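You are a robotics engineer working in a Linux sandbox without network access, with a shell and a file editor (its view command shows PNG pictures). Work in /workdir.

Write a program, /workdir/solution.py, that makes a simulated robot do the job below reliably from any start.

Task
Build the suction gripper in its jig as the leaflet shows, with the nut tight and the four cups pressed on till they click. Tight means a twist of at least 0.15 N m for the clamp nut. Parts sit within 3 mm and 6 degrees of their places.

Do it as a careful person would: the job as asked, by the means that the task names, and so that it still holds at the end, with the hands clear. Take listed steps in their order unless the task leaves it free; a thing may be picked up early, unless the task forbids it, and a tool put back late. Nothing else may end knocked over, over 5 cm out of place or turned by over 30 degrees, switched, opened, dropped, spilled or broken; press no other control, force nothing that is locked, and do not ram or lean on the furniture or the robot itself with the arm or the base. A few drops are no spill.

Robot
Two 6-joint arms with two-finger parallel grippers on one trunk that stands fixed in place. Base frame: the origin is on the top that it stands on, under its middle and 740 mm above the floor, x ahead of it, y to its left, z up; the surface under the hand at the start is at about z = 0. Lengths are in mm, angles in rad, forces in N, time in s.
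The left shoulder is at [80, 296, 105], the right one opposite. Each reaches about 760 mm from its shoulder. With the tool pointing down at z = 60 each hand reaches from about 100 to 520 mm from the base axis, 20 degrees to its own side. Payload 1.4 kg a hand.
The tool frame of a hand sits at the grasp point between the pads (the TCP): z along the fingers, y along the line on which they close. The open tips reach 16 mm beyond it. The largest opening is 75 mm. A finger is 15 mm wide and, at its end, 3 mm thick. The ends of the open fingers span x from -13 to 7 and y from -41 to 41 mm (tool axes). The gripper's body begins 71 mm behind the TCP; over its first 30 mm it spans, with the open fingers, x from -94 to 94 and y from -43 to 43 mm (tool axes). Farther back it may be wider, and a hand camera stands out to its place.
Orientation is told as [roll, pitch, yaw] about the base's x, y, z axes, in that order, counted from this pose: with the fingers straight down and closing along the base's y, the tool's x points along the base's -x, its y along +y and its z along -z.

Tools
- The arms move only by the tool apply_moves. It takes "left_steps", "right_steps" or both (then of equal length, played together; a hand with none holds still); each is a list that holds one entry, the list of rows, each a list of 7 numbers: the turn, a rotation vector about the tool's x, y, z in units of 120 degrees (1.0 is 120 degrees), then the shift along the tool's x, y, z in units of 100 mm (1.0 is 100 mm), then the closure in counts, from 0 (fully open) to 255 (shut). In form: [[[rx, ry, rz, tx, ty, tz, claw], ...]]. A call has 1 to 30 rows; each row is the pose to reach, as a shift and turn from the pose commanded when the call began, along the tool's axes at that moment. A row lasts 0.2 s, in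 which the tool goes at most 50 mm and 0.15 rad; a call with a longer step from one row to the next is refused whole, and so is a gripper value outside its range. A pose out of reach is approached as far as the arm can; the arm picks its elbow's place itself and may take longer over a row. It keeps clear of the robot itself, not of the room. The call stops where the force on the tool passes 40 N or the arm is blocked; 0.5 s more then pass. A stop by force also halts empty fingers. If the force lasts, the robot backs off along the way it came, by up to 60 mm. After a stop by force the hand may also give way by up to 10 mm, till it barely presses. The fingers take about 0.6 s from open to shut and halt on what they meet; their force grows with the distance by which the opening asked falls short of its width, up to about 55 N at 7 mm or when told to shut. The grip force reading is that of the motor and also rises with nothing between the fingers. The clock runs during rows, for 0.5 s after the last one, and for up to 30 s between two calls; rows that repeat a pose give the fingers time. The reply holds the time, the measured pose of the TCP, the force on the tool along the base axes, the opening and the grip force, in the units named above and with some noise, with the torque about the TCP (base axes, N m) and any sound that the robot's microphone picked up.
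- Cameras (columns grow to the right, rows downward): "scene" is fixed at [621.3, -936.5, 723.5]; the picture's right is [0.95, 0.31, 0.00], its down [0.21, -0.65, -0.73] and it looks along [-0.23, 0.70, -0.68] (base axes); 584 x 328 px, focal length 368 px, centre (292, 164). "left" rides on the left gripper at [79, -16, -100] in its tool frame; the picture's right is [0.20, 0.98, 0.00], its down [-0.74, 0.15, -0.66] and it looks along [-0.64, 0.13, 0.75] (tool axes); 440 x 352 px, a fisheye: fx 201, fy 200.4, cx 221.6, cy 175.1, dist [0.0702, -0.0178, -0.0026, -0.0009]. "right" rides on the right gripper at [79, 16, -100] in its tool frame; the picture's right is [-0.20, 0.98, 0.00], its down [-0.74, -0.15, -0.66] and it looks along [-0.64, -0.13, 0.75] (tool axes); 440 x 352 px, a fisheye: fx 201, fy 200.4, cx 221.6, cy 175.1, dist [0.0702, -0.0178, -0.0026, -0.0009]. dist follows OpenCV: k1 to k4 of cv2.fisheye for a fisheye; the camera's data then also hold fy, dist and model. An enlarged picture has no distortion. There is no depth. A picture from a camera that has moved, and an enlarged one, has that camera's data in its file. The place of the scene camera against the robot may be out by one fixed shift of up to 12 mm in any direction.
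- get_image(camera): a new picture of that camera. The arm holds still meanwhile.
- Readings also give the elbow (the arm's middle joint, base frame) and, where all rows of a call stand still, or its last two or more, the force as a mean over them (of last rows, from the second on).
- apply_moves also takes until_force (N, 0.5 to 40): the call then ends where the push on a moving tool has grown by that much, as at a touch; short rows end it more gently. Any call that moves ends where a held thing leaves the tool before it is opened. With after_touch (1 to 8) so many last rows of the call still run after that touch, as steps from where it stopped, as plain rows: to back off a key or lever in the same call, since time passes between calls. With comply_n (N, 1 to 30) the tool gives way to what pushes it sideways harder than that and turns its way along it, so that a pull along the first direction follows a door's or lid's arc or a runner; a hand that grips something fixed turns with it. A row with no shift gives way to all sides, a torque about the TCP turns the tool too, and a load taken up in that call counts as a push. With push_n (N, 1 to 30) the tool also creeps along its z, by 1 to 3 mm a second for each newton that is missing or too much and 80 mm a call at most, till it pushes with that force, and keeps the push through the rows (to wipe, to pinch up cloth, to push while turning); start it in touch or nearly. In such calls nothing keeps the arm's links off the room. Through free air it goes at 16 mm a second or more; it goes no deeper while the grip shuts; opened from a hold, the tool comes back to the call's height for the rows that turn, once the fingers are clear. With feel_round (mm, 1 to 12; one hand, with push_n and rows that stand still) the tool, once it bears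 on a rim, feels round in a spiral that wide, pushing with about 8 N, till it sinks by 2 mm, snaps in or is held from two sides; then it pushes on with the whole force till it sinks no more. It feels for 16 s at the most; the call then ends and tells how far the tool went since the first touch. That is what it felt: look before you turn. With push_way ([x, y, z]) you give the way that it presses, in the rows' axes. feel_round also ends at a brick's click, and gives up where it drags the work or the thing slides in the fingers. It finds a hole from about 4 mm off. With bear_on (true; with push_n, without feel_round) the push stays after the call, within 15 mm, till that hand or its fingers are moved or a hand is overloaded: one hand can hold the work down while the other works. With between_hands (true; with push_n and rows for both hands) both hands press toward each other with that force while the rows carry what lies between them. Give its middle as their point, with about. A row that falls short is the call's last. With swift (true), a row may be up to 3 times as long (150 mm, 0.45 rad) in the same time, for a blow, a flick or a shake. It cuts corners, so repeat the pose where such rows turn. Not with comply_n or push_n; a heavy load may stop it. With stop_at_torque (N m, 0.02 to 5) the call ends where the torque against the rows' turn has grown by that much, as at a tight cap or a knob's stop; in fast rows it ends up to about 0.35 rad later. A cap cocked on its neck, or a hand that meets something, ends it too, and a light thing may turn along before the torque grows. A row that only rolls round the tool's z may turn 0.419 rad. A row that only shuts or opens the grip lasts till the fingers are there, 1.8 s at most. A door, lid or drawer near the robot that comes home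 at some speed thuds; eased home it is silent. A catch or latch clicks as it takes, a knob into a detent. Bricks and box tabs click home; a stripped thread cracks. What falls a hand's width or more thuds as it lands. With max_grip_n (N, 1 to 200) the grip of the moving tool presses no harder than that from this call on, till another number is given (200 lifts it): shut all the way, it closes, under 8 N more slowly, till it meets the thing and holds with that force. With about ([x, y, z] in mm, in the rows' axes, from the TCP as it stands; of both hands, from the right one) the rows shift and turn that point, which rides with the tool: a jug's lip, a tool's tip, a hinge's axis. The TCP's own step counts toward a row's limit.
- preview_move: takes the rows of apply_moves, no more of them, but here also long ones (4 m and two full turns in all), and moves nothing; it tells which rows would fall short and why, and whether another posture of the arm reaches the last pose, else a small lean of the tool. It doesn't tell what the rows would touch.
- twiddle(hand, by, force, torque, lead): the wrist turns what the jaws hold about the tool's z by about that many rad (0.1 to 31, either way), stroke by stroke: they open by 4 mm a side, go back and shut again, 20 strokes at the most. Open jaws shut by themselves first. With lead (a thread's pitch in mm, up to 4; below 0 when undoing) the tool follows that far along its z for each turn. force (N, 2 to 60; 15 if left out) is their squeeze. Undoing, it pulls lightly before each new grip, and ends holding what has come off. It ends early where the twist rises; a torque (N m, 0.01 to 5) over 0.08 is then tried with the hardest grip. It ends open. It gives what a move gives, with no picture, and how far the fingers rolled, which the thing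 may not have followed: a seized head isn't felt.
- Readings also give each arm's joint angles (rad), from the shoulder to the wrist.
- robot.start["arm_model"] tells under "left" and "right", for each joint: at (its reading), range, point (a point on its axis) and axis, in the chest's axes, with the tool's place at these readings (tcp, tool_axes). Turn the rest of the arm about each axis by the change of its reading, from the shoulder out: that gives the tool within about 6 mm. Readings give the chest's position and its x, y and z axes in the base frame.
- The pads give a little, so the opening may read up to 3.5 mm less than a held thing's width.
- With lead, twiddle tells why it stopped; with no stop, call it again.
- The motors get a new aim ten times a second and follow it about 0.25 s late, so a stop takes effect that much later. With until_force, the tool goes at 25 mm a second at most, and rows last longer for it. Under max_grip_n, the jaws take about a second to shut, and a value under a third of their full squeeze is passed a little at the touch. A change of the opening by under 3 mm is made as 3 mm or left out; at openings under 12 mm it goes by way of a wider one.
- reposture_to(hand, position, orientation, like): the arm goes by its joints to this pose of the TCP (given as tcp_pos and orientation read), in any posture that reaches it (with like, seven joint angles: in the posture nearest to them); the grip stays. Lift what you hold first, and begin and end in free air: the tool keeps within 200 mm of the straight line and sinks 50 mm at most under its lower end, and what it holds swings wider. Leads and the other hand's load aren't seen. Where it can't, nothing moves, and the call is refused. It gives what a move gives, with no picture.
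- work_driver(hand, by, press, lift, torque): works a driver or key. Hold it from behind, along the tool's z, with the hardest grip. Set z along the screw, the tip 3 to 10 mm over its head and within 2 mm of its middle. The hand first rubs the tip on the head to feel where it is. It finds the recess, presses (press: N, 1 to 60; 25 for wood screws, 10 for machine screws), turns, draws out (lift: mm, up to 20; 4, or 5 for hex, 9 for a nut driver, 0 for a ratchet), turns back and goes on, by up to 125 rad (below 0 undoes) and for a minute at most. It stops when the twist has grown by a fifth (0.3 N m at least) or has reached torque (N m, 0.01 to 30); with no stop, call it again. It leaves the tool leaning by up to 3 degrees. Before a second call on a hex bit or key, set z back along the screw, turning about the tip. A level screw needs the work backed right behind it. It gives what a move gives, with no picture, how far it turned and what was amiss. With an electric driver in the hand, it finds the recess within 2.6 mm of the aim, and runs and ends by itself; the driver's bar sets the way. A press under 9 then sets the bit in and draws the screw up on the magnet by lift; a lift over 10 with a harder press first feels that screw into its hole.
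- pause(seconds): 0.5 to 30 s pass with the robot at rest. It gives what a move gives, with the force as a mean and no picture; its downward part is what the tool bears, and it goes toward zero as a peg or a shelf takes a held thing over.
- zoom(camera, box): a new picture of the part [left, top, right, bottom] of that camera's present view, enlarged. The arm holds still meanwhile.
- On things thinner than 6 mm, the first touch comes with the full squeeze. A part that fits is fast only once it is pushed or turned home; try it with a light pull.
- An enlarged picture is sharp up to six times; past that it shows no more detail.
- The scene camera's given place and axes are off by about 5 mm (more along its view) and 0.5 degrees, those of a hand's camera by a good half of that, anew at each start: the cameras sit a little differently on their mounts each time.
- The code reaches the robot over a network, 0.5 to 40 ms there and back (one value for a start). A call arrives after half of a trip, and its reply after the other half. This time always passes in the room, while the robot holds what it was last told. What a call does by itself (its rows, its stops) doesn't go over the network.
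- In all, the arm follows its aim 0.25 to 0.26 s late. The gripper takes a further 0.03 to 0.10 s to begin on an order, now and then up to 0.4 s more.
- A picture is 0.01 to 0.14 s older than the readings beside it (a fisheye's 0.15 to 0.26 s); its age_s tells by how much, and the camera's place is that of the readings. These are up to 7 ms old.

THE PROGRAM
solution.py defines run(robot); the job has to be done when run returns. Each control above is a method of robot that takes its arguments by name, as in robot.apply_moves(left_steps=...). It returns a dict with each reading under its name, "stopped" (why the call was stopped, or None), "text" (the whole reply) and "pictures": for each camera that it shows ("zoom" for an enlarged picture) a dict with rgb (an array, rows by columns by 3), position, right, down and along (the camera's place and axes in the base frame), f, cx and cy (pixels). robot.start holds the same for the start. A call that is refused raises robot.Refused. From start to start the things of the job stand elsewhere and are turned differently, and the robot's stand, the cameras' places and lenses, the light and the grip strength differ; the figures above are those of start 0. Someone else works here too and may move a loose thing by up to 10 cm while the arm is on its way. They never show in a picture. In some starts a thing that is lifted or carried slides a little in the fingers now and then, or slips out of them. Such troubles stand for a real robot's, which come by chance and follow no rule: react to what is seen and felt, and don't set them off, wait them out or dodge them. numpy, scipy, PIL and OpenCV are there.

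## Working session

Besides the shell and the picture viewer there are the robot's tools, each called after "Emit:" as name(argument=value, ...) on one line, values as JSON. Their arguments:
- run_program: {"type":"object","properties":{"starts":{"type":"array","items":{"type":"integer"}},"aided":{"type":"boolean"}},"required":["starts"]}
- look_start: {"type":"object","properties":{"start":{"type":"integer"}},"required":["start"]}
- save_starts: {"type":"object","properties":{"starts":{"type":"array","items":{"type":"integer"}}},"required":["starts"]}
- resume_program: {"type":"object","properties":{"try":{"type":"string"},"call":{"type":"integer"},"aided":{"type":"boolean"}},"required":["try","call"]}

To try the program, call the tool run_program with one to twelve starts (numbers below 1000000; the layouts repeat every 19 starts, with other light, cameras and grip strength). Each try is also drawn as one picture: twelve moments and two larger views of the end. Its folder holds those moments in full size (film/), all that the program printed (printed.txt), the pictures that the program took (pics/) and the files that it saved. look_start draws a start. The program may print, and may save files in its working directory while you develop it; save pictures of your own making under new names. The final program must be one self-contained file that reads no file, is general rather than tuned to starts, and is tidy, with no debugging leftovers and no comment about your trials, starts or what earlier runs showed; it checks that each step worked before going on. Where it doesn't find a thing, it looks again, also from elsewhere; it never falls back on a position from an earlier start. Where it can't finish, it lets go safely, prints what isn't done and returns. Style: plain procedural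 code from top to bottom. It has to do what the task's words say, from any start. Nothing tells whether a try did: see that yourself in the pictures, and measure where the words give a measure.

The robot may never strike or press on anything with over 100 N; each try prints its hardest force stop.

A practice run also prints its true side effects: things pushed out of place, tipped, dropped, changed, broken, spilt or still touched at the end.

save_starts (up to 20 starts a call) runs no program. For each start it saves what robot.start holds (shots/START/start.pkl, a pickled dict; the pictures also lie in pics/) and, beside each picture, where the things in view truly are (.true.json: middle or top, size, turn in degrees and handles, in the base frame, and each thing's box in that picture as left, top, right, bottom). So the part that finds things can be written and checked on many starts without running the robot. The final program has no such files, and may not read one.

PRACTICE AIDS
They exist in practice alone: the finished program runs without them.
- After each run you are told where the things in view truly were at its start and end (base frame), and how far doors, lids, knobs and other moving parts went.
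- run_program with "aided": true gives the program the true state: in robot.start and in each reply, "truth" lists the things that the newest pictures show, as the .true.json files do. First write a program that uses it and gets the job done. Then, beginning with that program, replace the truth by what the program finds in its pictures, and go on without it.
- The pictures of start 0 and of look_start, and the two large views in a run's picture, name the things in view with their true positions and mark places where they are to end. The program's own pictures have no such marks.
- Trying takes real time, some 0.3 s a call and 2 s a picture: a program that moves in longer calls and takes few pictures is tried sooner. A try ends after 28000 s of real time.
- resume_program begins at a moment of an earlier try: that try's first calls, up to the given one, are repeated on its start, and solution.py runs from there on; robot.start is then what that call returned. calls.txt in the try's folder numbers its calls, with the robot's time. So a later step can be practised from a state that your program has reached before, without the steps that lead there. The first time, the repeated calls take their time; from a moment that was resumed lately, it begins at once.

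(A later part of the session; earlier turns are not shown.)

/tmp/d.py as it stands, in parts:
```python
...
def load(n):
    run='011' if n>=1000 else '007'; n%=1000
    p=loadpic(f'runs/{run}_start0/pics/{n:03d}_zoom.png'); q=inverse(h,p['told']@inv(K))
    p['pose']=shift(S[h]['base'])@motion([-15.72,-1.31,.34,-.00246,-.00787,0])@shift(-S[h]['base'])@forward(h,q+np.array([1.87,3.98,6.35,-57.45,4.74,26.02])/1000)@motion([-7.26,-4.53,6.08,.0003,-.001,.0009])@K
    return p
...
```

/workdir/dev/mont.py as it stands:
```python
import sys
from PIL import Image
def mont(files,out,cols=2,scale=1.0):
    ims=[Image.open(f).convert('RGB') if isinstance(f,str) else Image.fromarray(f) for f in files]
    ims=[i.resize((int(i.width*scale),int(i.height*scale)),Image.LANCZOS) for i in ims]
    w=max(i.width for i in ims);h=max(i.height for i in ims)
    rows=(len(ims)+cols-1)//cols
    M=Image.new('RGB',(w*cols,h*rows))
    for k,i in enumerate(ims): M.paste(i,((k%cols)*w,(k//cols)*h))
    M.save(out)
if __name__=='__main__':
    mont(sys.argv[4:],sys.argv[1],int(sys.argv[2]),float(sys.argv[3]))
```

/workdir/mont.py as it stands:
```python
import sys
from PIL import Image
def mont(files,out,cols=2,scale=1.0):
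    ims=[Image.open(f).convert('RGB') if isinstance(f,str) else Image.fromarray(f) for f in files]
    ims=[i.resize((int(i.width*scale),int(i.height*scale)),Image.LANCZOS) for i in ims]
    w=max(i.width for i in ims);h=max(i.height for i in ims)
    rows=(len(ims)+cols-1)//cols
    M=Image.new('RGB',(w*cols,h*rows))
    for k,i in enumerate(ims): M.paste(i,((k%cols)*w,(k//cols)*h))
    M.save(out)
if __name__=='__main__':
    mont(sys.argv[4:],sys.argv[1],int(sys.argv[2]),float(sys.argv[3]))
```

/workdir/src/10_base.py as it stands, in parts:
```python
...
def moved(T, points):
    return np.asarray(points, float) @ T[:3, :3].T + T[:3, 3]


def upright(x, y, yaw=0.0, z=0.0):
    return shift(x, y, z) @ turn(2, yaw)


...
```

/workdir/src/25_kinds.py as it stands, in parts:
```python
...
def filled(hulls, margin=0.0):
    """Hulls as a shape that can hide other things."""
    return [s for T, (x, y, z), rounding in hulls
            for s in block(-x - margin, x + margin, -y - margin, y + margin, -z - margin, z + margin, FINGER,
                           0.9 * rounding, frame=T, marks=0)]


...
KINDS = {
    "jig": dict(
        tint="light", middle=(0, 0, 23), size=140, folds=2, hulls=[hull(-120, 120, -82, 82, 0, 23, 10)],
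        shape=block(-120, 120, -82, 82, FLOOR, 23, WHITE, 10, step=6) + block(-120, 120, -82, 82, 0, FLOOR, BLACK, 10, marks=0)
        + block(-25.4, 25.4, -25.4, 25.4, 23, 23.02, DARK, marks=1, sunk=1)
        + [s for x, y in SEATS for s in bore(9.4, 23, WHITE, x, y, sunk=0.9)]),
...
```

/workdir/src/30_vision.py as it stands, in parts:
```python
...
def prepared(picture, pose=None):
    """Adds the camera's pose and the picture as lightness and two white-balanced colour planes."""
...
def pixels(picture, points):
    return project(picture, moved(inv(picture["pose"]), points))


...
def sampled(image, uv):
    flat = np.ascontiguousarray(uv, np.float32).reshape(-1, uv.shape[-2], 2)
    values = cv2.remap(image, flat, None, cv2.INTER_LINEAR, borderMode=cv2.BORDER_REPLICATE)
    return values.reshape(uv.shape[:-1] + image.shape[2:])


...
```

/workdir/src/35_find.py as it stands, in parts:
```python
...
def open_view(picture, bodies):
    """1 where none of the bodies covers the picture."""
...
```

Emit:
run_program(starts=[45,41,40,42])

```text
start 45: the program crashed; ended at 37 s after 66 calls; force stops 0; side effects: none; picture: runs/035_start45/film.png
truly, at the start (base frame, mm): square hub middle [265.0, 3.0, 35.0], turned -138.0 degrees; long arm middle [347.0, 30.0, 8.0], turned -44.0 degrees; short arm middle [583.0, -200.0, 11.0], turned -114.0 degrees; vacuum ejector middle [470.0, -363.0, 11.0], turned -35.0 degrees; cup stem middle [183.0, -180.0, 36.0], turned -143.0 degrees; coil spring middle [199.0, 152.0, 12.0], turned -23.0 degrees; cup stem middle [351.0, 83.0, 36.0], turned -66.0 degrees; coil spring middle [137.0, 74.0, 12.0], turned -7.0 degrees; cup stem middle [213.0, 73.0, 36.0], turned 90.0 degrees; coil spring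 middle [72.0, 132.0, 12.0], turned 66.0 degrees; cup stem middle [83.0, 20.0, 36.0], turned 157.0 degrees; coil spring middle [89.0, -96.0, 12.0], turned -141.0 degrees; clamp nut middle [501.0, -444.0, 9.0], turned 53.0 degrees; suction cup middle [415.0, -405.0, 16.0], turned 143.0 degrees; suction cup middle [610.0, -370.0, 16.0], turned 116.0 degrees; suction cup middle [461.0, -89.0, 16.0], turned -165.0 degrees
truly, at the end (base frame, mm): square hub middle [265.0, 3.0, 35.0], turned -138.0 degrees; long arm middle [347.0, 30.0, 8.0], turned -44.0 degrees; short arm middle [583.0, -200.0, 11.0], turned -114.0 degrees; cup stem middle [183.0, -180.0, 36.0], turned -143.0 degrees; coil spring middle [199.0, 152.0, 12.0], turned -23.0 degrees; cup stem middle [351.0, 83.0, 36.0], turned -66.0 degrees; coil spring middle [137.0, 74.0, 12.0], turned -7.0 degrees; cup stem middle [213.0, 73.0, 36.0], turned 90.0 degrees; coil spring middle [72.0, 132.0, 12.0], turned 66.0 degrees; cup stem middle [83.0, 20.0, 36.0], turned 157.0 degrees; coil spring middle [89.0, -96.0, 12.0], turned -141.0 degrees; clamp nut middle [501.0, -444.0, 9.0], turned 53.0 degrees; suction cup middle [415.0, -405.0, 16.0], turned 143.0 degrees; suction cup middle [610.0, -370.0, 16.0], turned 116.0 degrees; suction cup middle [461.0, -89.0, 16.0], turned -165.0 degrees; suction cup middle [553.0, -286.0, 16.0], turned -46.0 degrees
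the jig or the leaflet was not found ['hub', 'stem', 'long arm', 'short arm', 'ejector', 'nut', 'spring', 'cup']
Traceback (most recent call last):
  File "solution.py", line 1901, in run
    for n, (kind, seat) in enumerate(seats()):
                                     ~~~~~^^
  File "solution.py", line 1799, in seats
    jig, base = S["front"], S[S["main"]]["base"]
                ~^^^^^^^^^
KeyError: 'front'

start 41: the program ran to its end; ended at 587 s after 306 calls; force stops 0; side effects: none; picture: runs/035_start41/film.png
truly, at the start (base frame, mm): square hub middle [158.0, -102.0, 35.0], turned 21.0 degrees; long arm middle [467.0, -12.0, 8.0], turned -90.0 degrees; short arm middle [429.0, -361.0, 11.0], turned 98.0 degrees; vacuum ejector middle [202.0, -389.0, 11.0], turned 91.0 degrees; cup stem middle [442.0, -152.0, 36.0], turned -58.0 degrees; coil spring middle [514.0, 93.0, 12.0], turned -136.0 degrees; cup stem middle [302.0, -33.0, 36.0], turned 92.0 degrees; coil spring middle [266.0, 237.0, 12.0], turned 175.0 degrees; cup stem middle [282.0, 164.0, 36.0], turned 130.0 degrees; coil spring middle [358.0, 291.0, 12.0], turned -63.0 degrees; cup stem middle [218.0, 142.0, 36.0], turned -159.0 degrees; coil spring middle [380.0, -24.0, 12.0], turned -49.0 degrees; clamp nut middle [357.0, -465.0, 9.0], turned -100.0 degrees; suction cup middle [372.0, -534.0, 16.0], turned 8.0 degrees; suction cup middle [114.0, -510.0, 16.0], turned 74.0 degrees; suction cup middle [273.0, -621.0, 16.0], turned -56.0 degrees
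truly, at the end (base frame, mm): square hub middle [315.0, -200.0, 45.0], turned 0.0 degrees; long arm middle [315.0, -200.0, 40.0], turned -90.0 degrees; short arm middle [314.0, -200.0, 43.0], turned 90.0 degrees; vacuum ejector middle [202.0, -389.0, 11.0], turned 91.0 degrees; coil spring middle [514.0, 93.0, 12.0], turned -136.0 degrees; coil spring middle [266.0, 237.0, 12.0], turned 175.0 degrees; cup stem middle [255.0, -200.0, 46.0], turned 84.0 degrees; coil spring middle [358.0, 291.0, 12.0], turned -63.0 degrees; cup stem middle [315.0, -295.0, 46.0], turned 142.0 degrees; coil spring middle [380.0, -24.0, 12.0], turned -49.0 degrees; clamp nut middle [357.0, -465.0, 9.0], turned -100.0 degrees; suction cup middle [372.0, -534.0, 16.0], turned 8.0 degrees; suction cup middle [114.0, -510.0, 16.0], turned 74.0 degrees; suction cup middle [273.0, -621.0, 16.0], turned -56.0 degrees; suction cup middle [160.0, -312.0, 16.0], turned -15.0 degrees; assembly jig middle [315.0, -200.0, 12.0], turned -90.0 degrees
None []
failed 7 ejector

start 40: the program ran to its end; ended at 648 s after 332 calls; force stops 0; side effects: sg nut is still touched; picture: runs/035_start40/film.png
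truly, at the start (base frame, mm): square hub middle [137.0, 34.0, 35.0], turned 156.0 degrees; long arm middle [360.0, -17.0, 8.0], turned 129.0 degrees; short arm middle [587.0, -213.0, 11.0], turned 38.0 degrees; vacuum ejector middle [548.0, -635.0, 11.0], turned -54.0 degrees; cup stem middle [234.0, -120.0, 36.0], turned -99.0 degrees; coil spring middle [186.0, 186.0, 12.0], turned -145.0 degrees; cup stem middle [188.0, -40.0, 36.0], turned -26.0 degrees; coil spring middle [248.0, 89.0, 12.0], turned -150.0 degrees; cup stem middle [95.0, -150.0, 36.0], turned -8.0 degrees; coil spring middle [236.0, -66.0, 12.0], turned 47.0 degrees; cup stem middle [180.0, -229.0, 36.0], turned 63.0 degrees; coil spring middle [76.0, 90.0, 12.0], turned -106.0 degrees; clamp nut middle [608.0, -439.0, 9.0], turned 77.0 degrees; suction cup middle [415.0, -458.0, 16.0], turned -145.0 degrees; suction cup middle [482.0, -150.0, 16.0], turned -51.0 degrees; suction cup middle [588.0, -307.0, 16.0], turned -113.0 degrees
truly, at the end (base frame, mm): square hub middle [364.0, -202.0, 45.0], turned 45.0 degrees; long arm middle [363.0, -201.0, 40.0], turned -45.0 degrees; short arm middle [364.0, -201.0, 43.0], turned 135.0 degrees; vacuum ejector middle [367.0, -204.0, 59.0], turned -45.0 degrees; cup stem middle [297.0, -134.0, 46.0], turned -84.0 degrees; coil spring middle [186.0, 186.0, 12.0], turned -145.0 degrees; coil spring middle [248.0, 89.0, 12.0], turned -150.0 degrees; coil spring middle [236.0, -66.0, 12.0], turned 47.0 degrees; coil spring middle [76.0, 90.0, 12.0], turned -106.0 degrees; clamp nut middle [607.0, -437.0, 103.0], turned 77.0 degrees; suction cup middle [415.0, -458.0, 16.0], turned -145.0 degrees; suction cup middle [482.0, -150.0, 16.0], turned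 -51.0 degrees; suction cup middle [588.0, -307.0, 16.0], turned -113.0 degrees; suction cup middle [671.0, -339.0, 16.0], turned 56.0 degrees; tennis ball middle [772.0, -237.0, 37.0], turned 166.0 degrees; green dish middle [772.0, -237.0, 12.0], turned -14.0 degrees
None []
failed 8 nut

start 42: the program ran to its end; ended at 580 s after 311 calls; force stops 0; side effects: none; picture: runs/035_start42/film.png
truly, at the start (base frame, mm): square hub middle [207.0, -14.0, 35.0], turned -18.0 degrees; long arm middle [367.0, 0.0, 8.0], turned -51.0 degrees; short arm middle [611.0, -218.0, 11.0], turned 56.0 degrees; vacuum ejector middle [553.0, -327.0, 11.0], turned 161.0 degrees; cup stem middle [387.0, 156.0, 36.0], turned 168.0 degrees; coil spring middle [286.0, -314.0, 12.0], turned -10.0 degrees; cup stem middle [256.0, -85.0, 36.0], turned -116.0 degrees; coil spring middle [409.0, 101.0, 12.0], turned 137.0 degrees; cup stem middle [218.0, -230.0, 36.0], turned 39.0 degrees; coil spring middle [219.0, 103.0, 12.0], turned 113.0 degrees; cup stem middle [312.0, 197.0, 36.0], turned 163.0 degrees; coil spring middle [256.0, 200.0, 12.0], turned 92.0 degrees; clamp nut middle [480.0, -132.0, 9.0], turned 106.0 degrees; suction cup middle [514.0, -420.0, 16.0], turned -167.0 degrees; suction cup middle [450.0, -497.0, 16.0], turned -125.0 degrees; suction cup middle [517.0, -611.0, 16.0], turned -155.0 degrees
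truly, at the end (base frame, mm): square hub middle [364.0, -202.0, 45.0], turned -45.0 degrees; long arm middle [364.0, -202.0, 40.0], turned 135.0 degrees; short arm middle [364.0, -202.0, 43.0], turned 135.0 degrees; vacuum ejector middle [204.0, -90.0, 11.0], turned -102.0 degrees; cup stem middle [322.0, -244.0, 46.0], turned 122.0 degrees; cup stem middle [431.0, -269.0, 46.0], turned -161.0 degrees; coil spring middle [409.0, 101.0, 12.0], turned 137.0 degrees; cup stem middle [406.0, -159.0, 46.0], turned 54.0 degrees; coil spring middle [219.0, 103.0, 12.0], turned 113.0 degrees; cup stem middle [297.0, -134.0, 46.0], turned 133.0 degrees; coil spring middle [256.0, 200.0, 12.0], turned 92.0 degrees; clamp nut middle [480.0, -132.0, 9.0], turned 106.0 degrees; suction cup middle [514.0, -420.0, 16.0], turned -167.0 degrees; suction cup middle [450.0, -497.0, 16.0], turned -125.0 degrees; suction cup middle [517.0, -611.0, 16.0], turned -155.0 degrees; suction cup middle [678.0, -424.0, 16.0], turned -172.0 degrees
None []
failed 7 ejector
```

```bash
cd /workdir; head -8 runs/035_start45/log.txt | cut -c1-200; for s in 41 40 42; do echo == $s; grep -h "inspect\|INSPECT\|UNLOAD\|FORGET\|HEARD\|RESYNC\|no way\|plan\|lost\|NOT HELD" runs/035_start$s/log.txt | sed 's/  */ /g' | cut -c1-150 | uniq -f3 | head -32; done
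```

```text
   1    2 #2 add mast [0. 0. 0.] 0.0
  18   13 #18 jig [(np.float64(0.3404255319148936), np.float32(0.35867023))]
  35   21 #34 jig [(np.float64(0.13559322033898305), np.float32(0.3761239))]
  47   27 #50 jig [(np.float64(0.17333333333333334), np.float32(0.33962822))]
  58   36 #66 jig [(np.float64(0.33766233766233766), np.float32(0.31579876))]
== 41
 137 128 #67 plan hub [ 159.77 -105.43] right cost 0.2 tilt 12 to None
 166 169 #92 inspect hub 0.91 207 [ 0.6 1.33 -1.07 -5.21 6.2 -3.54]
 166 169 #92 plan stem [304.56 -36.65] right cost 0.2 tilt 12 to None
 189 201 #113 inspect stem 0.92 172 [ 0.11 -0.04 -0.6 -1.15 0.49 -0.96]
 189 201 #113 plan stem [ 444.18 -155.96] right cost 0.2 tilt 12 to None
 212 232 #134 inspect stem 0.96 198 [ 0.61 -0.02 -0.45 3.25 2.92 -0.17]
 212 232 #134 plan stem [220.27 139.72] right cost 0.4 tilt 12 to None
 240 271 #158 inspect stem 0.98 187 [ 0.63 0.42 -0.66 -2.43 -0.38 -0.05]
 240 271 #158 plan stem [288.99 163.56] right cost 0.9 tilt 24 to None
 244 276 #160 lost spring [(0.55, array([-2.95, -4.7 ])), (0.25, array([111.36, 6.33])), (0.22, array([45.39, 44.3 ])), (0.04, array([74.73, 72.36]))]
 263 303 #178 inspect stem 0.96 185 [-0.2 -0.15 -0. -2.8 2.56 -0.85]
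 263 303 #178 plan long arm [469.04 -15.98] right cost 4.6 tilt 12 to None
 313 372 #214 inspect long arm 0.95 225 [ 0.24 0.15 -1.08 1.08 -3.76 -1.99]
 313 372 #214 plan short arm [ 430.39 -364.65] right cost 2.4 tilt 12 to None
 374 442 #250 inspect short arm 0.87 134 [-0.11 -0.05 -1.1 0.99 5.56 -5.49]
 374 442 #250 plan ejector [ 203.71 -397.31] right cost 2.9 tilt 0 to None
 379 447 #252 lost ejector [(0.83, array([-0.98, -1.36])), (0.15, array([-123.27, 86.43]))]
 382 447 #253 FORGET ejector [ 202.73 -398.67 -0.48]
 387 456 #255 plan ejector [ 205.74 -398.65] right cost 2.9 tilt 0 to None
 394 463 #257 lost ejector [(0.82, array([-2.78, -0.47])), (0.08, array([-125.46, 82.56]))]
 396 463 #258 FORGET ejector [ 202.95 -399.12 -0.52]
 402 472 #260 plan ejector [ 203.33 -399.23] right cost 2.9 tilt 0 to None
 409 480 #262 lost ejector [(0.81, array([-0.42, -0.04])), (0.15, array([-120.18, 90.46]))]
 411 480 #263 FORGET ejector [ 202.91 -399.27 -0.59]
 423 497 #268 plan ejector [ 203.77 -398.01] right cost 2.9 tilt 0 to None
 429 505 #270 lost ejector [(0.82, array([-0.85, -1.49])), (0.08, array([-120.74, 87.55]))]
 432 505 #271 FORGET ejector [ 202.91 -399.5 -0.31]
 436 510 #273 plan ejector [ 203.48 -399.04] right cost 2.9 tilt 0 to None
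 441 515 #275 lost ejector [(0.8, array([-0.28, 0.01])), (0.1, array([-119.89, 89.69]))]
 443 515 #276 FORGET ejector [ 203.21 -399.03 -0.39]
 448 522 #278 plan ejector [ 204.02 -398.77] right cost 2.9 tilt 0 to None
 454 528 #280 lost ejector [(0.81, array([-1.3 , 0.04])), (0.11, array([-123.22, 83.23]))]
== 40
 231 276 #120 plan hub [150.08 35.54] right cost 0.2 tilt 12 to None
 236 284 #123 lost hub [(0.93, array([65.8 , -8.23]))]
 238 284 #124 plan hub [216.19 27.35] right cost 1.3 tilt 12 to None
 242 291 #126 lost spring [(0.5, array([-2.24, 0.16]))]
 268 328 #147 inspect hub 0.79 174 [-0.23 0.55 -0.77 -4.93 1.34 -0.39]
 268 328 #147 plan stem [ 192.97 -223.22] right cost 0.7 tilt 12 to None
 298 369 #172 inspect stem 0.97 183 [ 0.04 -0.34 -0.31 -0.29 -0.81 -0.46]
 298 369 #172 plan stem [ 108.68 -147.68] right cost 0.6 tilt 12 to None
 327 406 #194 inspect stem 0.95 190 [-0.23 -0.16 -0.04 -2.5 -0.35 -1.07]
 327 406 #194 plan stem [ 248.1 -117.3] right cost 0.3 tilt 12 to None
 358 448 #220 inspect stem 0.95 195 [ 0.45 -0.82 -0.14 2.36 2.99 2.88]
 358 448 #220 plan stem [201.41 -37.66] right cost 0.2 tilt 12 to None
 399 504 #252 inspect stem 0.96 189 [-0.13 -0.23 0.34 -2.23 1.35 -0.56]
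 399 504 #252 plan long arm [373.31 -14.37] right cost 4.0 tilt 0 to None
 426 543 #273 inspect long arm 0.96 185 [-0.05 -0.24 -0.99 -0.14 -0.55 0.87]
 426 543 #273 plan short arm [ 601.3 -210.26] right cost 4.1 tilt 24 to None
 453 575 #293 inspect short arm 0.89 98 [ 0.15 -0.32 -0.77 -2.46 -2.12 -1.75]
 453 575 #293 plan ejector [ 565.25 -629.26] right cost 5.6 tilt 35 to None
 496 627 #320 inspect ejector 0.9 154 [ 0.05 0.08 -0.46 0.16 2.31 -3.54]
 498 627 #320 plan nut [ 623.75 -435.83] right cost 5.9 tilt 35 to [191.77 60.02]
 508 644 #329 UNLOAD nut 29.0
== 42
 138 131 #70 plan hub [203.61 1.49] right cost 0.2 tilt 12 to None
 142 134 #72 lost spring [(0.25, array([20.57, 98.1 ])), (0.18, array([ 8.54, -35.71]))]
 167 173 #94 inspect hub 0.8 187 [ 0.74 -1.05 -1.12 3.92 4.72 3.72]
 167 173 #94 plan stem [ 217.28 -214.41] right cost 0.5 tilt 12 to None
 170 175 #96 lost spring [(0.31, array([-1.91, 0.11]))]
 207 227 #124 inspect stem 0.92 179 [ 0.33 -0.61 -0.47 -1.22 0.51 0.67]
 207 227 #124 plan stem [254.54 -69.47] right cost 0.2 tilt 12 to None
 233 262 #146 inspect stem 0.89 166 [ 0.26 0.62 -0.62 -3.54 -1.55 0.17]
 233 262 #146 plan stem [308.42 214.49] right cost 2.2 tilt 35 to None
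 262 299 #169 inspect stem 0.9 173 [ 0.02 0.3 0.29 -0.79 -0.68 -1.37]
 262 299 #169 plan stem [387.75 172.21] right cost 2.3 tilt 35 to None
 293 343 #195 inspect stem 0.9 177 [ 0.39 0.23 0.01 -2.61 2.65 3.49]
 293 343 #195 plan long arm [365.05 17.05] right cost 4.0 tilt 12 to None
 297 348 #197 lost spring [(0.21, array([-96.16, -78.76])), (0.15, array([-63.2 , 57.34])), (0.15, array([-57.24, 46.06])), (0.08, array([ 29.27, -27.
 330 392 #221 inspect long arm 0.95 302 [ 0.52 -0.33 -1.59 -5.81 -6.59 -1.01]
 331 392 #221 plan short arm [ 610.63 -199.57] right cost 4.2 tilt 24 to None
 362 434 #245 inspect short arm 0.82 129 [-0.18 0.06 -0.42 6.23 6.33 -5.25]
 363 434 #245 plan ejector [ 557.07 -311.67] right cost 7.3 tilt 12 to [199.95 -68.56]
 384 464 #261 plan ejector [202.06 -68.62] right cost 3.0 tilt 0 to None
 388 466 #263 lost ejector [(0.81, array([ 0.37, -1.4 ]))]
 390 466 #264 FORGET ejector [202.43 -70.02 -1.17]
 394 471 #266 plan ejector [202.84 -69.13] right cost 3.0 tilt 0 to None
 398 476 #268 lost ejector [(0.82, array([-0.32, -0.29]))]
 400 476 #269 FORGET ejector [202.53 -69.42 -1.44]
 406 483 #271 plan ejector [203.26 -69.12] right cost 3.0 tilt 0 to None
 412 491 #273 lost ejector [(0.81, array([-0.05, -0.53]))]
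 414 491 #274 FORGET ejector [203.21 -69.65 -1.17]
 419 497 #276 plan ejector [203.97 -69.08] right cost 3.0 tilt 0 to None
 423 503 #279 FORGET ejector [202.75 -69.81 -0.56]
 429 508 #281 plan ejector [203.28 -69.14] right cost 3.0 tilt 0 to None
 434 514 #283 lost ejector [(0.83, array([-0.84, -0.56]))]
 436 514 #284 FORGET ejector [202.44 -69.7 -1.76]
```

```bash
cd /workdir && ls runs/035_start45/pics | head -40 | tr '\n' ' '; grep -A6 "#251\|#252\|#253" runs/035_start41/log.txt | head -12 | cut -c1-170; tail -12 runs/035_start40/log.txt | cut -c1-200; python3 mont.py /tmp/m.png 3 0.9 runs/035_start45/pics/000_scene.png runs/035_start41/v0252_ejector.jpg runs/035_start41/v0253_ejector.jpg runs/035_start42/v0263_ejector.jpg runs/035_start42/v0264_ejector.jpg runs/035_start40/v0319_inspect_ejector.jpg 2>&1 | tail -1; ls runs/035_start40/*inspect_e*
```

```text
000_left.json 000_left.png 000_right.json 000_right.png 000_scene.json 000_scene.png 007_scene.json 007_scene.png 008_zoom.json 008_zoom.png 009_zoom.json 009_zoom.png 010_zoom.json 010_zoom.png 011_zoom.json 011_zoom.png 012_zoom.json 012_zoom.png 013_zoom.json 013_zoom.png 014_zoom.json 014_zoom.png 015_zoom.json 015_zoom.png 016_zoom.json 016_zoom.png 017_zoom.json 017_zoom.png 018_zoom.json 018_zoom.png 019_zoom.json 019_zoom.png 020_zoom.json 020_zoom.png 024_scene.json 024_scene.png 025_zoom.json 025_zoom.png 026_zoom.json 026_zoom.png  377  447 #252    relocate ejector 0.78 0.38 [ 2.91 -1.21 -0.13] -0.01 213
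 379  447 #252    lost ejector [(0.83, array([-0.98, -1.36])), (0.15, array([-123.27,   86.43]))]
 379  447 #252    relocate cup 0.87 1.0 [0.14 0.11 1.87] 0.0 213
 382  447 #253    relocate ejector 0.75 0.24 [1.84 0.34 0.18] 0.001 772
 382  447 #253 FORGET ejector [ 202.73 -398.67   -0.48]
 385  456 #255 search right [ 230.17 -480.82   15.  ] 97 83 ['ejector']
 387  456 #255 stock right ejector [(0.97, 0.88, 206, -399), (0.36, 0.43, 77, -382)]
 387  456 #255 add ejector [ 205.74 -398.65    0.  ] 91.65990068482984
 387  456 #255 plan ejector [ 205.74 -398.65] right cost 2.9 tilt 0 to None
 391  463 #257    relocate ejector 0.78 0.39 [ 0.62 -0.21 -0.06] -0.019 216
 394  463 #257    lost ejector [(0.82, array([-2.78, -0.47])), (0.08, array([-125.46,   82.56]))]
 496  627 #320 checkpoint before 8 nut
 498  627 #320 plan nut [ 623.75 -435.83] right cost 5.9 tilt 35 to [191.77  60.02]
 501  632 #322    relocate nut 0.85 1.0 [ 1.12  3.   -0.31] -0.0 135
 501  632 #322    relocate cup 0.87 0.99 [1.2  4.01 0.21] -0.0 135
 502  632 #323    relocate nut 0.85 0.93 [-2.23 -0.24  1.22] 0.0 767
 502  632 #323    measure nut 0.92 [-0.9   0.45  1.07] z 1.98
 506  641 #327    settle [1.4, 0.3] [ 0.26  0.78  2.48 -7.55  4.37  1.06]
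 507  643 #328    closed 29.0 [-1.81  0.11 -1.52  1.26 -5.43  0.24] [-1.75  0.   -1.44  0.48 -5.37  0.69]
 508  644 #329 checkpoint held nut
 508  644 #329 UNLOAD nut 29.0
 508  644 #329 checkpoint unload
 510  646 #330 checkpoint end
FileNotFoundError: [Errno 2] No such file or directory: 'runs/035_start40/v0319_inspect_ejector.jpg'
runs/035_start40/v0320_inspect_ejector.jpg
```

```bash
cd /workdir && python3 mont.py /tmp/m.png 3 0.9 runs/035_start45/pics/007_scene.png runs/035_start41/v0252_ejector.jpg runs/035_start41/v0253_ejector.jpg runs/035_start42/v0263_ejector.jpg runs/035_start42/v0264_ejector.jpg runs/035_start40/v0320_inspect_ejector.jpg
```

```text
(no output)
```

View /tmp/m.png

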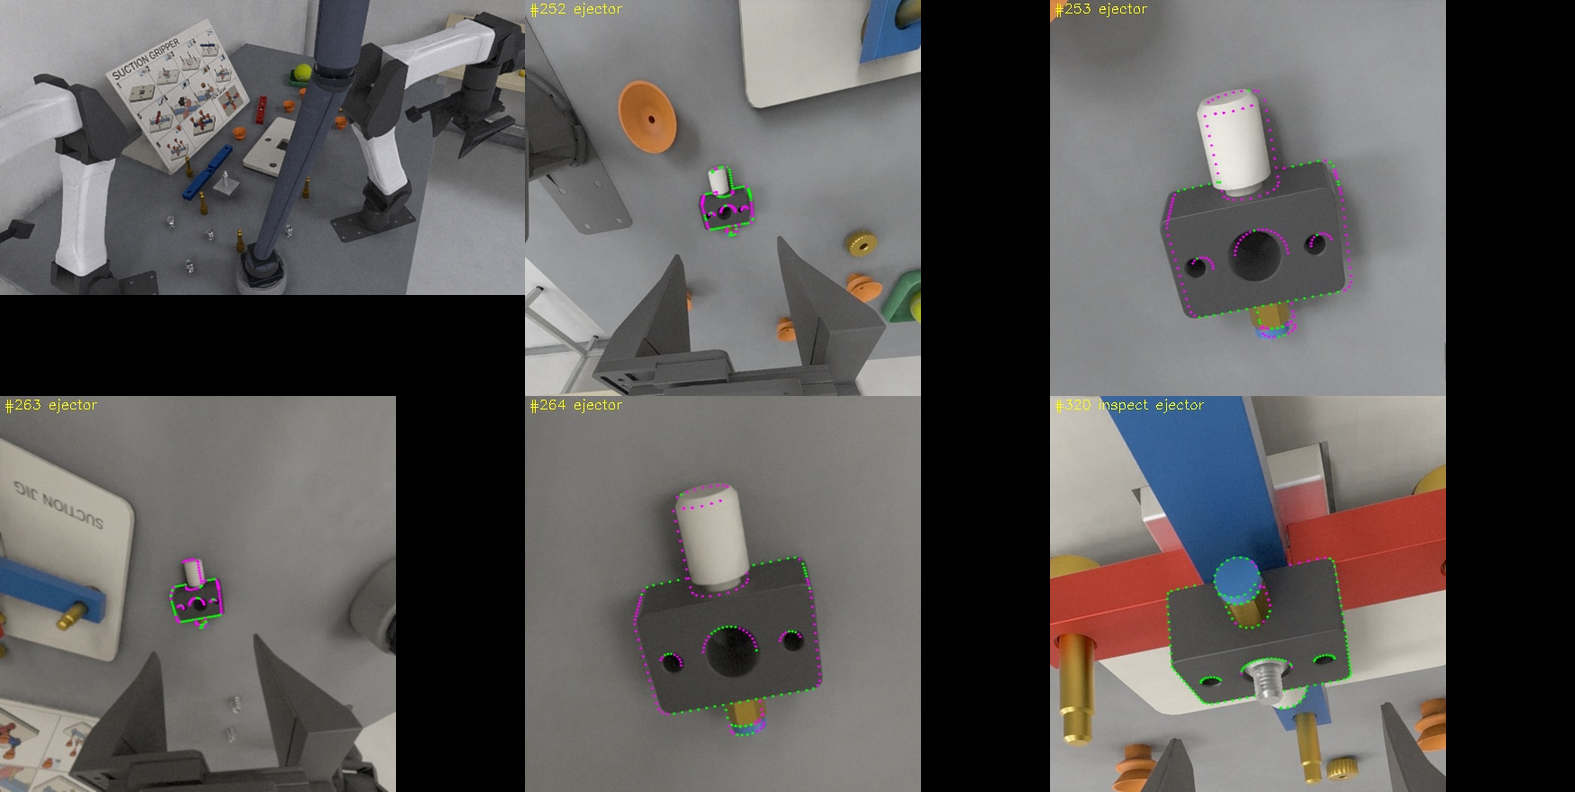

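Emit:
save_starts(starts=[45,100,101,102,103,104,105,106,107,108,109,110,111,112,113,114,115,116,117,118])

```text
shots/45: start.pkl, pics/000_scene.true.json, pics/000_right.true.json, pics/000_left.true.json
shots/100: start.pkl, pics/000_scene.true.json, pics/000_right.true.json, pics/000_left.true.json
shots/101: start.pkl, pics/000_scene.true.json, pics/000_right.true.json, pics/000_left.true.json
shots/102: start.pkl, pics/000_scene.true.json, pics/000_right.true.json, pics/000_left.true.json
shots/103: start.pkl, pics/000_scene.true.json, pics/000_right.true.json, pics/000_left.true.json
shots/104: start.pkl, pics/000_scene.true.json, pics/000_right.true.json, pics/000_left.true.json
start 105: the simulator could not run this start; take another
shots/106: start.pkl, pics/000_scene.true.json, pics/000_right.true.json, pics/000_left.true.json
shots/107: start.pkl, pics/000_scene.true.json, pics/000_right.true.json, pics/000_left.true.json
shots/108: start.pkl, pics/000_scene.true.json, pics/000_right.true.json, pics/000_left.true.json
shots/109: start.pkl, pics/000_scene.true.json, pics/000_right.true.json, pics/000_left.true.json
shots/110: start.pkl, pics/000_scene.true.json, pics/000_right.true.json, pics/000_left.true.json
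shots/111: start.pkl, pics/000_scene.true.json, pics/000_right.true.json, pics/000_left.true.json
shots/112: start.pkl, pics/000_scene.true.json, pics/000_right.true.json, pics/000_left.true.json
shots/113: start.pkl, pics/000_scene.true.json, pics/000_right.true.json, pics/000_left.true.json
shots/114: start.pkl, pics/000_scene.true.json, pics/000_right.true.json, pics/000_left.true.json
shots/115: start.pkl, pics/000_scene.true.json, pics/000_right.true.json, pics/000_left.true.json
shots/116: start.pkl, pics/000_scene.true.json, pics/000_right.true.json, pics/000_left.true.json
shots/117: start.pkl, pics/000_scene.true.json, pics/000_right.true.json, pics/000_left.true.json
shots/118: start.pkl, pics/000_scene.true.json, pics/000_right.true.json, pics/000_left.true.json
```

```bash
cd /workdir && cat > /tmp/a.py <<'E'
exec(open('/workdir/dev/lib.py').read())
for d in sorted(glob.glob('/workdir/shots/*'),key=lambda d:int(d.split('/')[-1])):
    st=pickle.load(open(d+'/start.pkl','rb')); p=prepared(st['pictures']['scene'])
    T=[t for f in glob.glob(d+'/pics/*.true.json') for t in (lambda j:j if isinstance(j,list) else j.get('things',[]))(json.load(open(f))) if 'jig' in t['name']]
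    n=int(d.split('/')[-1]); c=T[0]['centre'] if T else [364,-202,12]; yaw=np.radians(T[0]['yaw']) if T else -.785
    pts=moved(upright(c[0],c[1],yaw),np.stack(np.meshgrid(np.linspace(-120,120,20),np.linspace(-82,82,14),23),-1).reshape(-1,3))
    m=open_view(p,[(filled(KINDS['mast']['hulls'],8),np.eye(4))])
    print(n,n%19,p['pose'][:3,3].round().astype(int).tolist(),np.round(c[:2]).astype(int).tolist() if T else '?',round(float(sampled(m,pixels(p,pts)).mean()),2),end=' | ')
E
python3 /tmp/a.py
```

```text
0 0 [621, -936, 724] ? 1.0 | 1 1 [413, -1192, 1516] [329, -95] 1.0 | 2 2 [514, -1064, 743] ? 1.0 | 3 3 [-233, -972, 439] ? 1.0 | 4 4 [-166, -62, 931] ? 1.0 | 5 5 [308, -920, 862] ? 1.0 | 7 7 [120, -257, 1055] [364, -202] 1.0 | 8 8 [-352, 192, 743] ? 0.71 | 9 9 [-341, 262, 739] ? 1.0 | 11 11 [686, -1157, 341] ? 1.0 | 12 12 [114, -380, 1061] ? 1.0 | 13 13 [534, -914, 883] ? 1.0 | 14 14 [85, -475, 1374] ? 1.0 | 15 15 [-260, 1098, 1109] ? 1.0 | 16 16 [545, -1067, 692] [400, -166] 1.0 | 17 17 [137, -344, 1122] ? 1.0 | 18 18 [442, -1114, 723] ? 1.0 | 19 0 [536, -1300, 861] ? 1.0 | 20 1 [-342, 296, 650] ? 1.0 | 21 2 [182, -444, 1148] ? 1.0 | 25 6 [452, -980, 718] ? 1.0 | 29 10 [344, -952, 812] ? 1.0 | 34 15 [-178, 1173, 1074] ? 1.0 | 35 16 [-242, 202, 775] ? 1.0 | 38 0 [568, -816, 869] ? 1.0 | 45 7 [-383, 127, 673] ? 0.03 | 100 5 [658, -923, 746] ? 1.0 | 101 6 [-222, 76, 876] ? 1.0 | 102 7 [-422, 26, 664] ? 0.85 | 103 8 [-192, -209, 1423] ? 1.0 | 104 9 [-3, -98, 1097] ? 1.0 | 106 11 [-430, 2, 717] ? 0.95 | 107 12 [-410, 174, 632] ? 0.13 | 108 13 [657, -1049, 657] ? 1.0 | 109 14 [-618, -116, 981] ? 1.0 | 110 15 [-396, -392, 667] ? 1.0 | 111 16 [-657, 42, 928] ? 0.92 | 112 17 [-24, -134, 1074] ? 1.0 | 113 18 [63, -494, 1152] ? 1.0 | 114 0 [588, -1116, 1074] ? 1.0 | 115 1 [-362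, 291, 625] ? 0.96 | 116 2 [578, -1000, 804] ? 1.0 | 117 3 [-202, -459, 1385] ? 1.0 | 118 4 [-309, 233, 624] ? 0.98 | 
```

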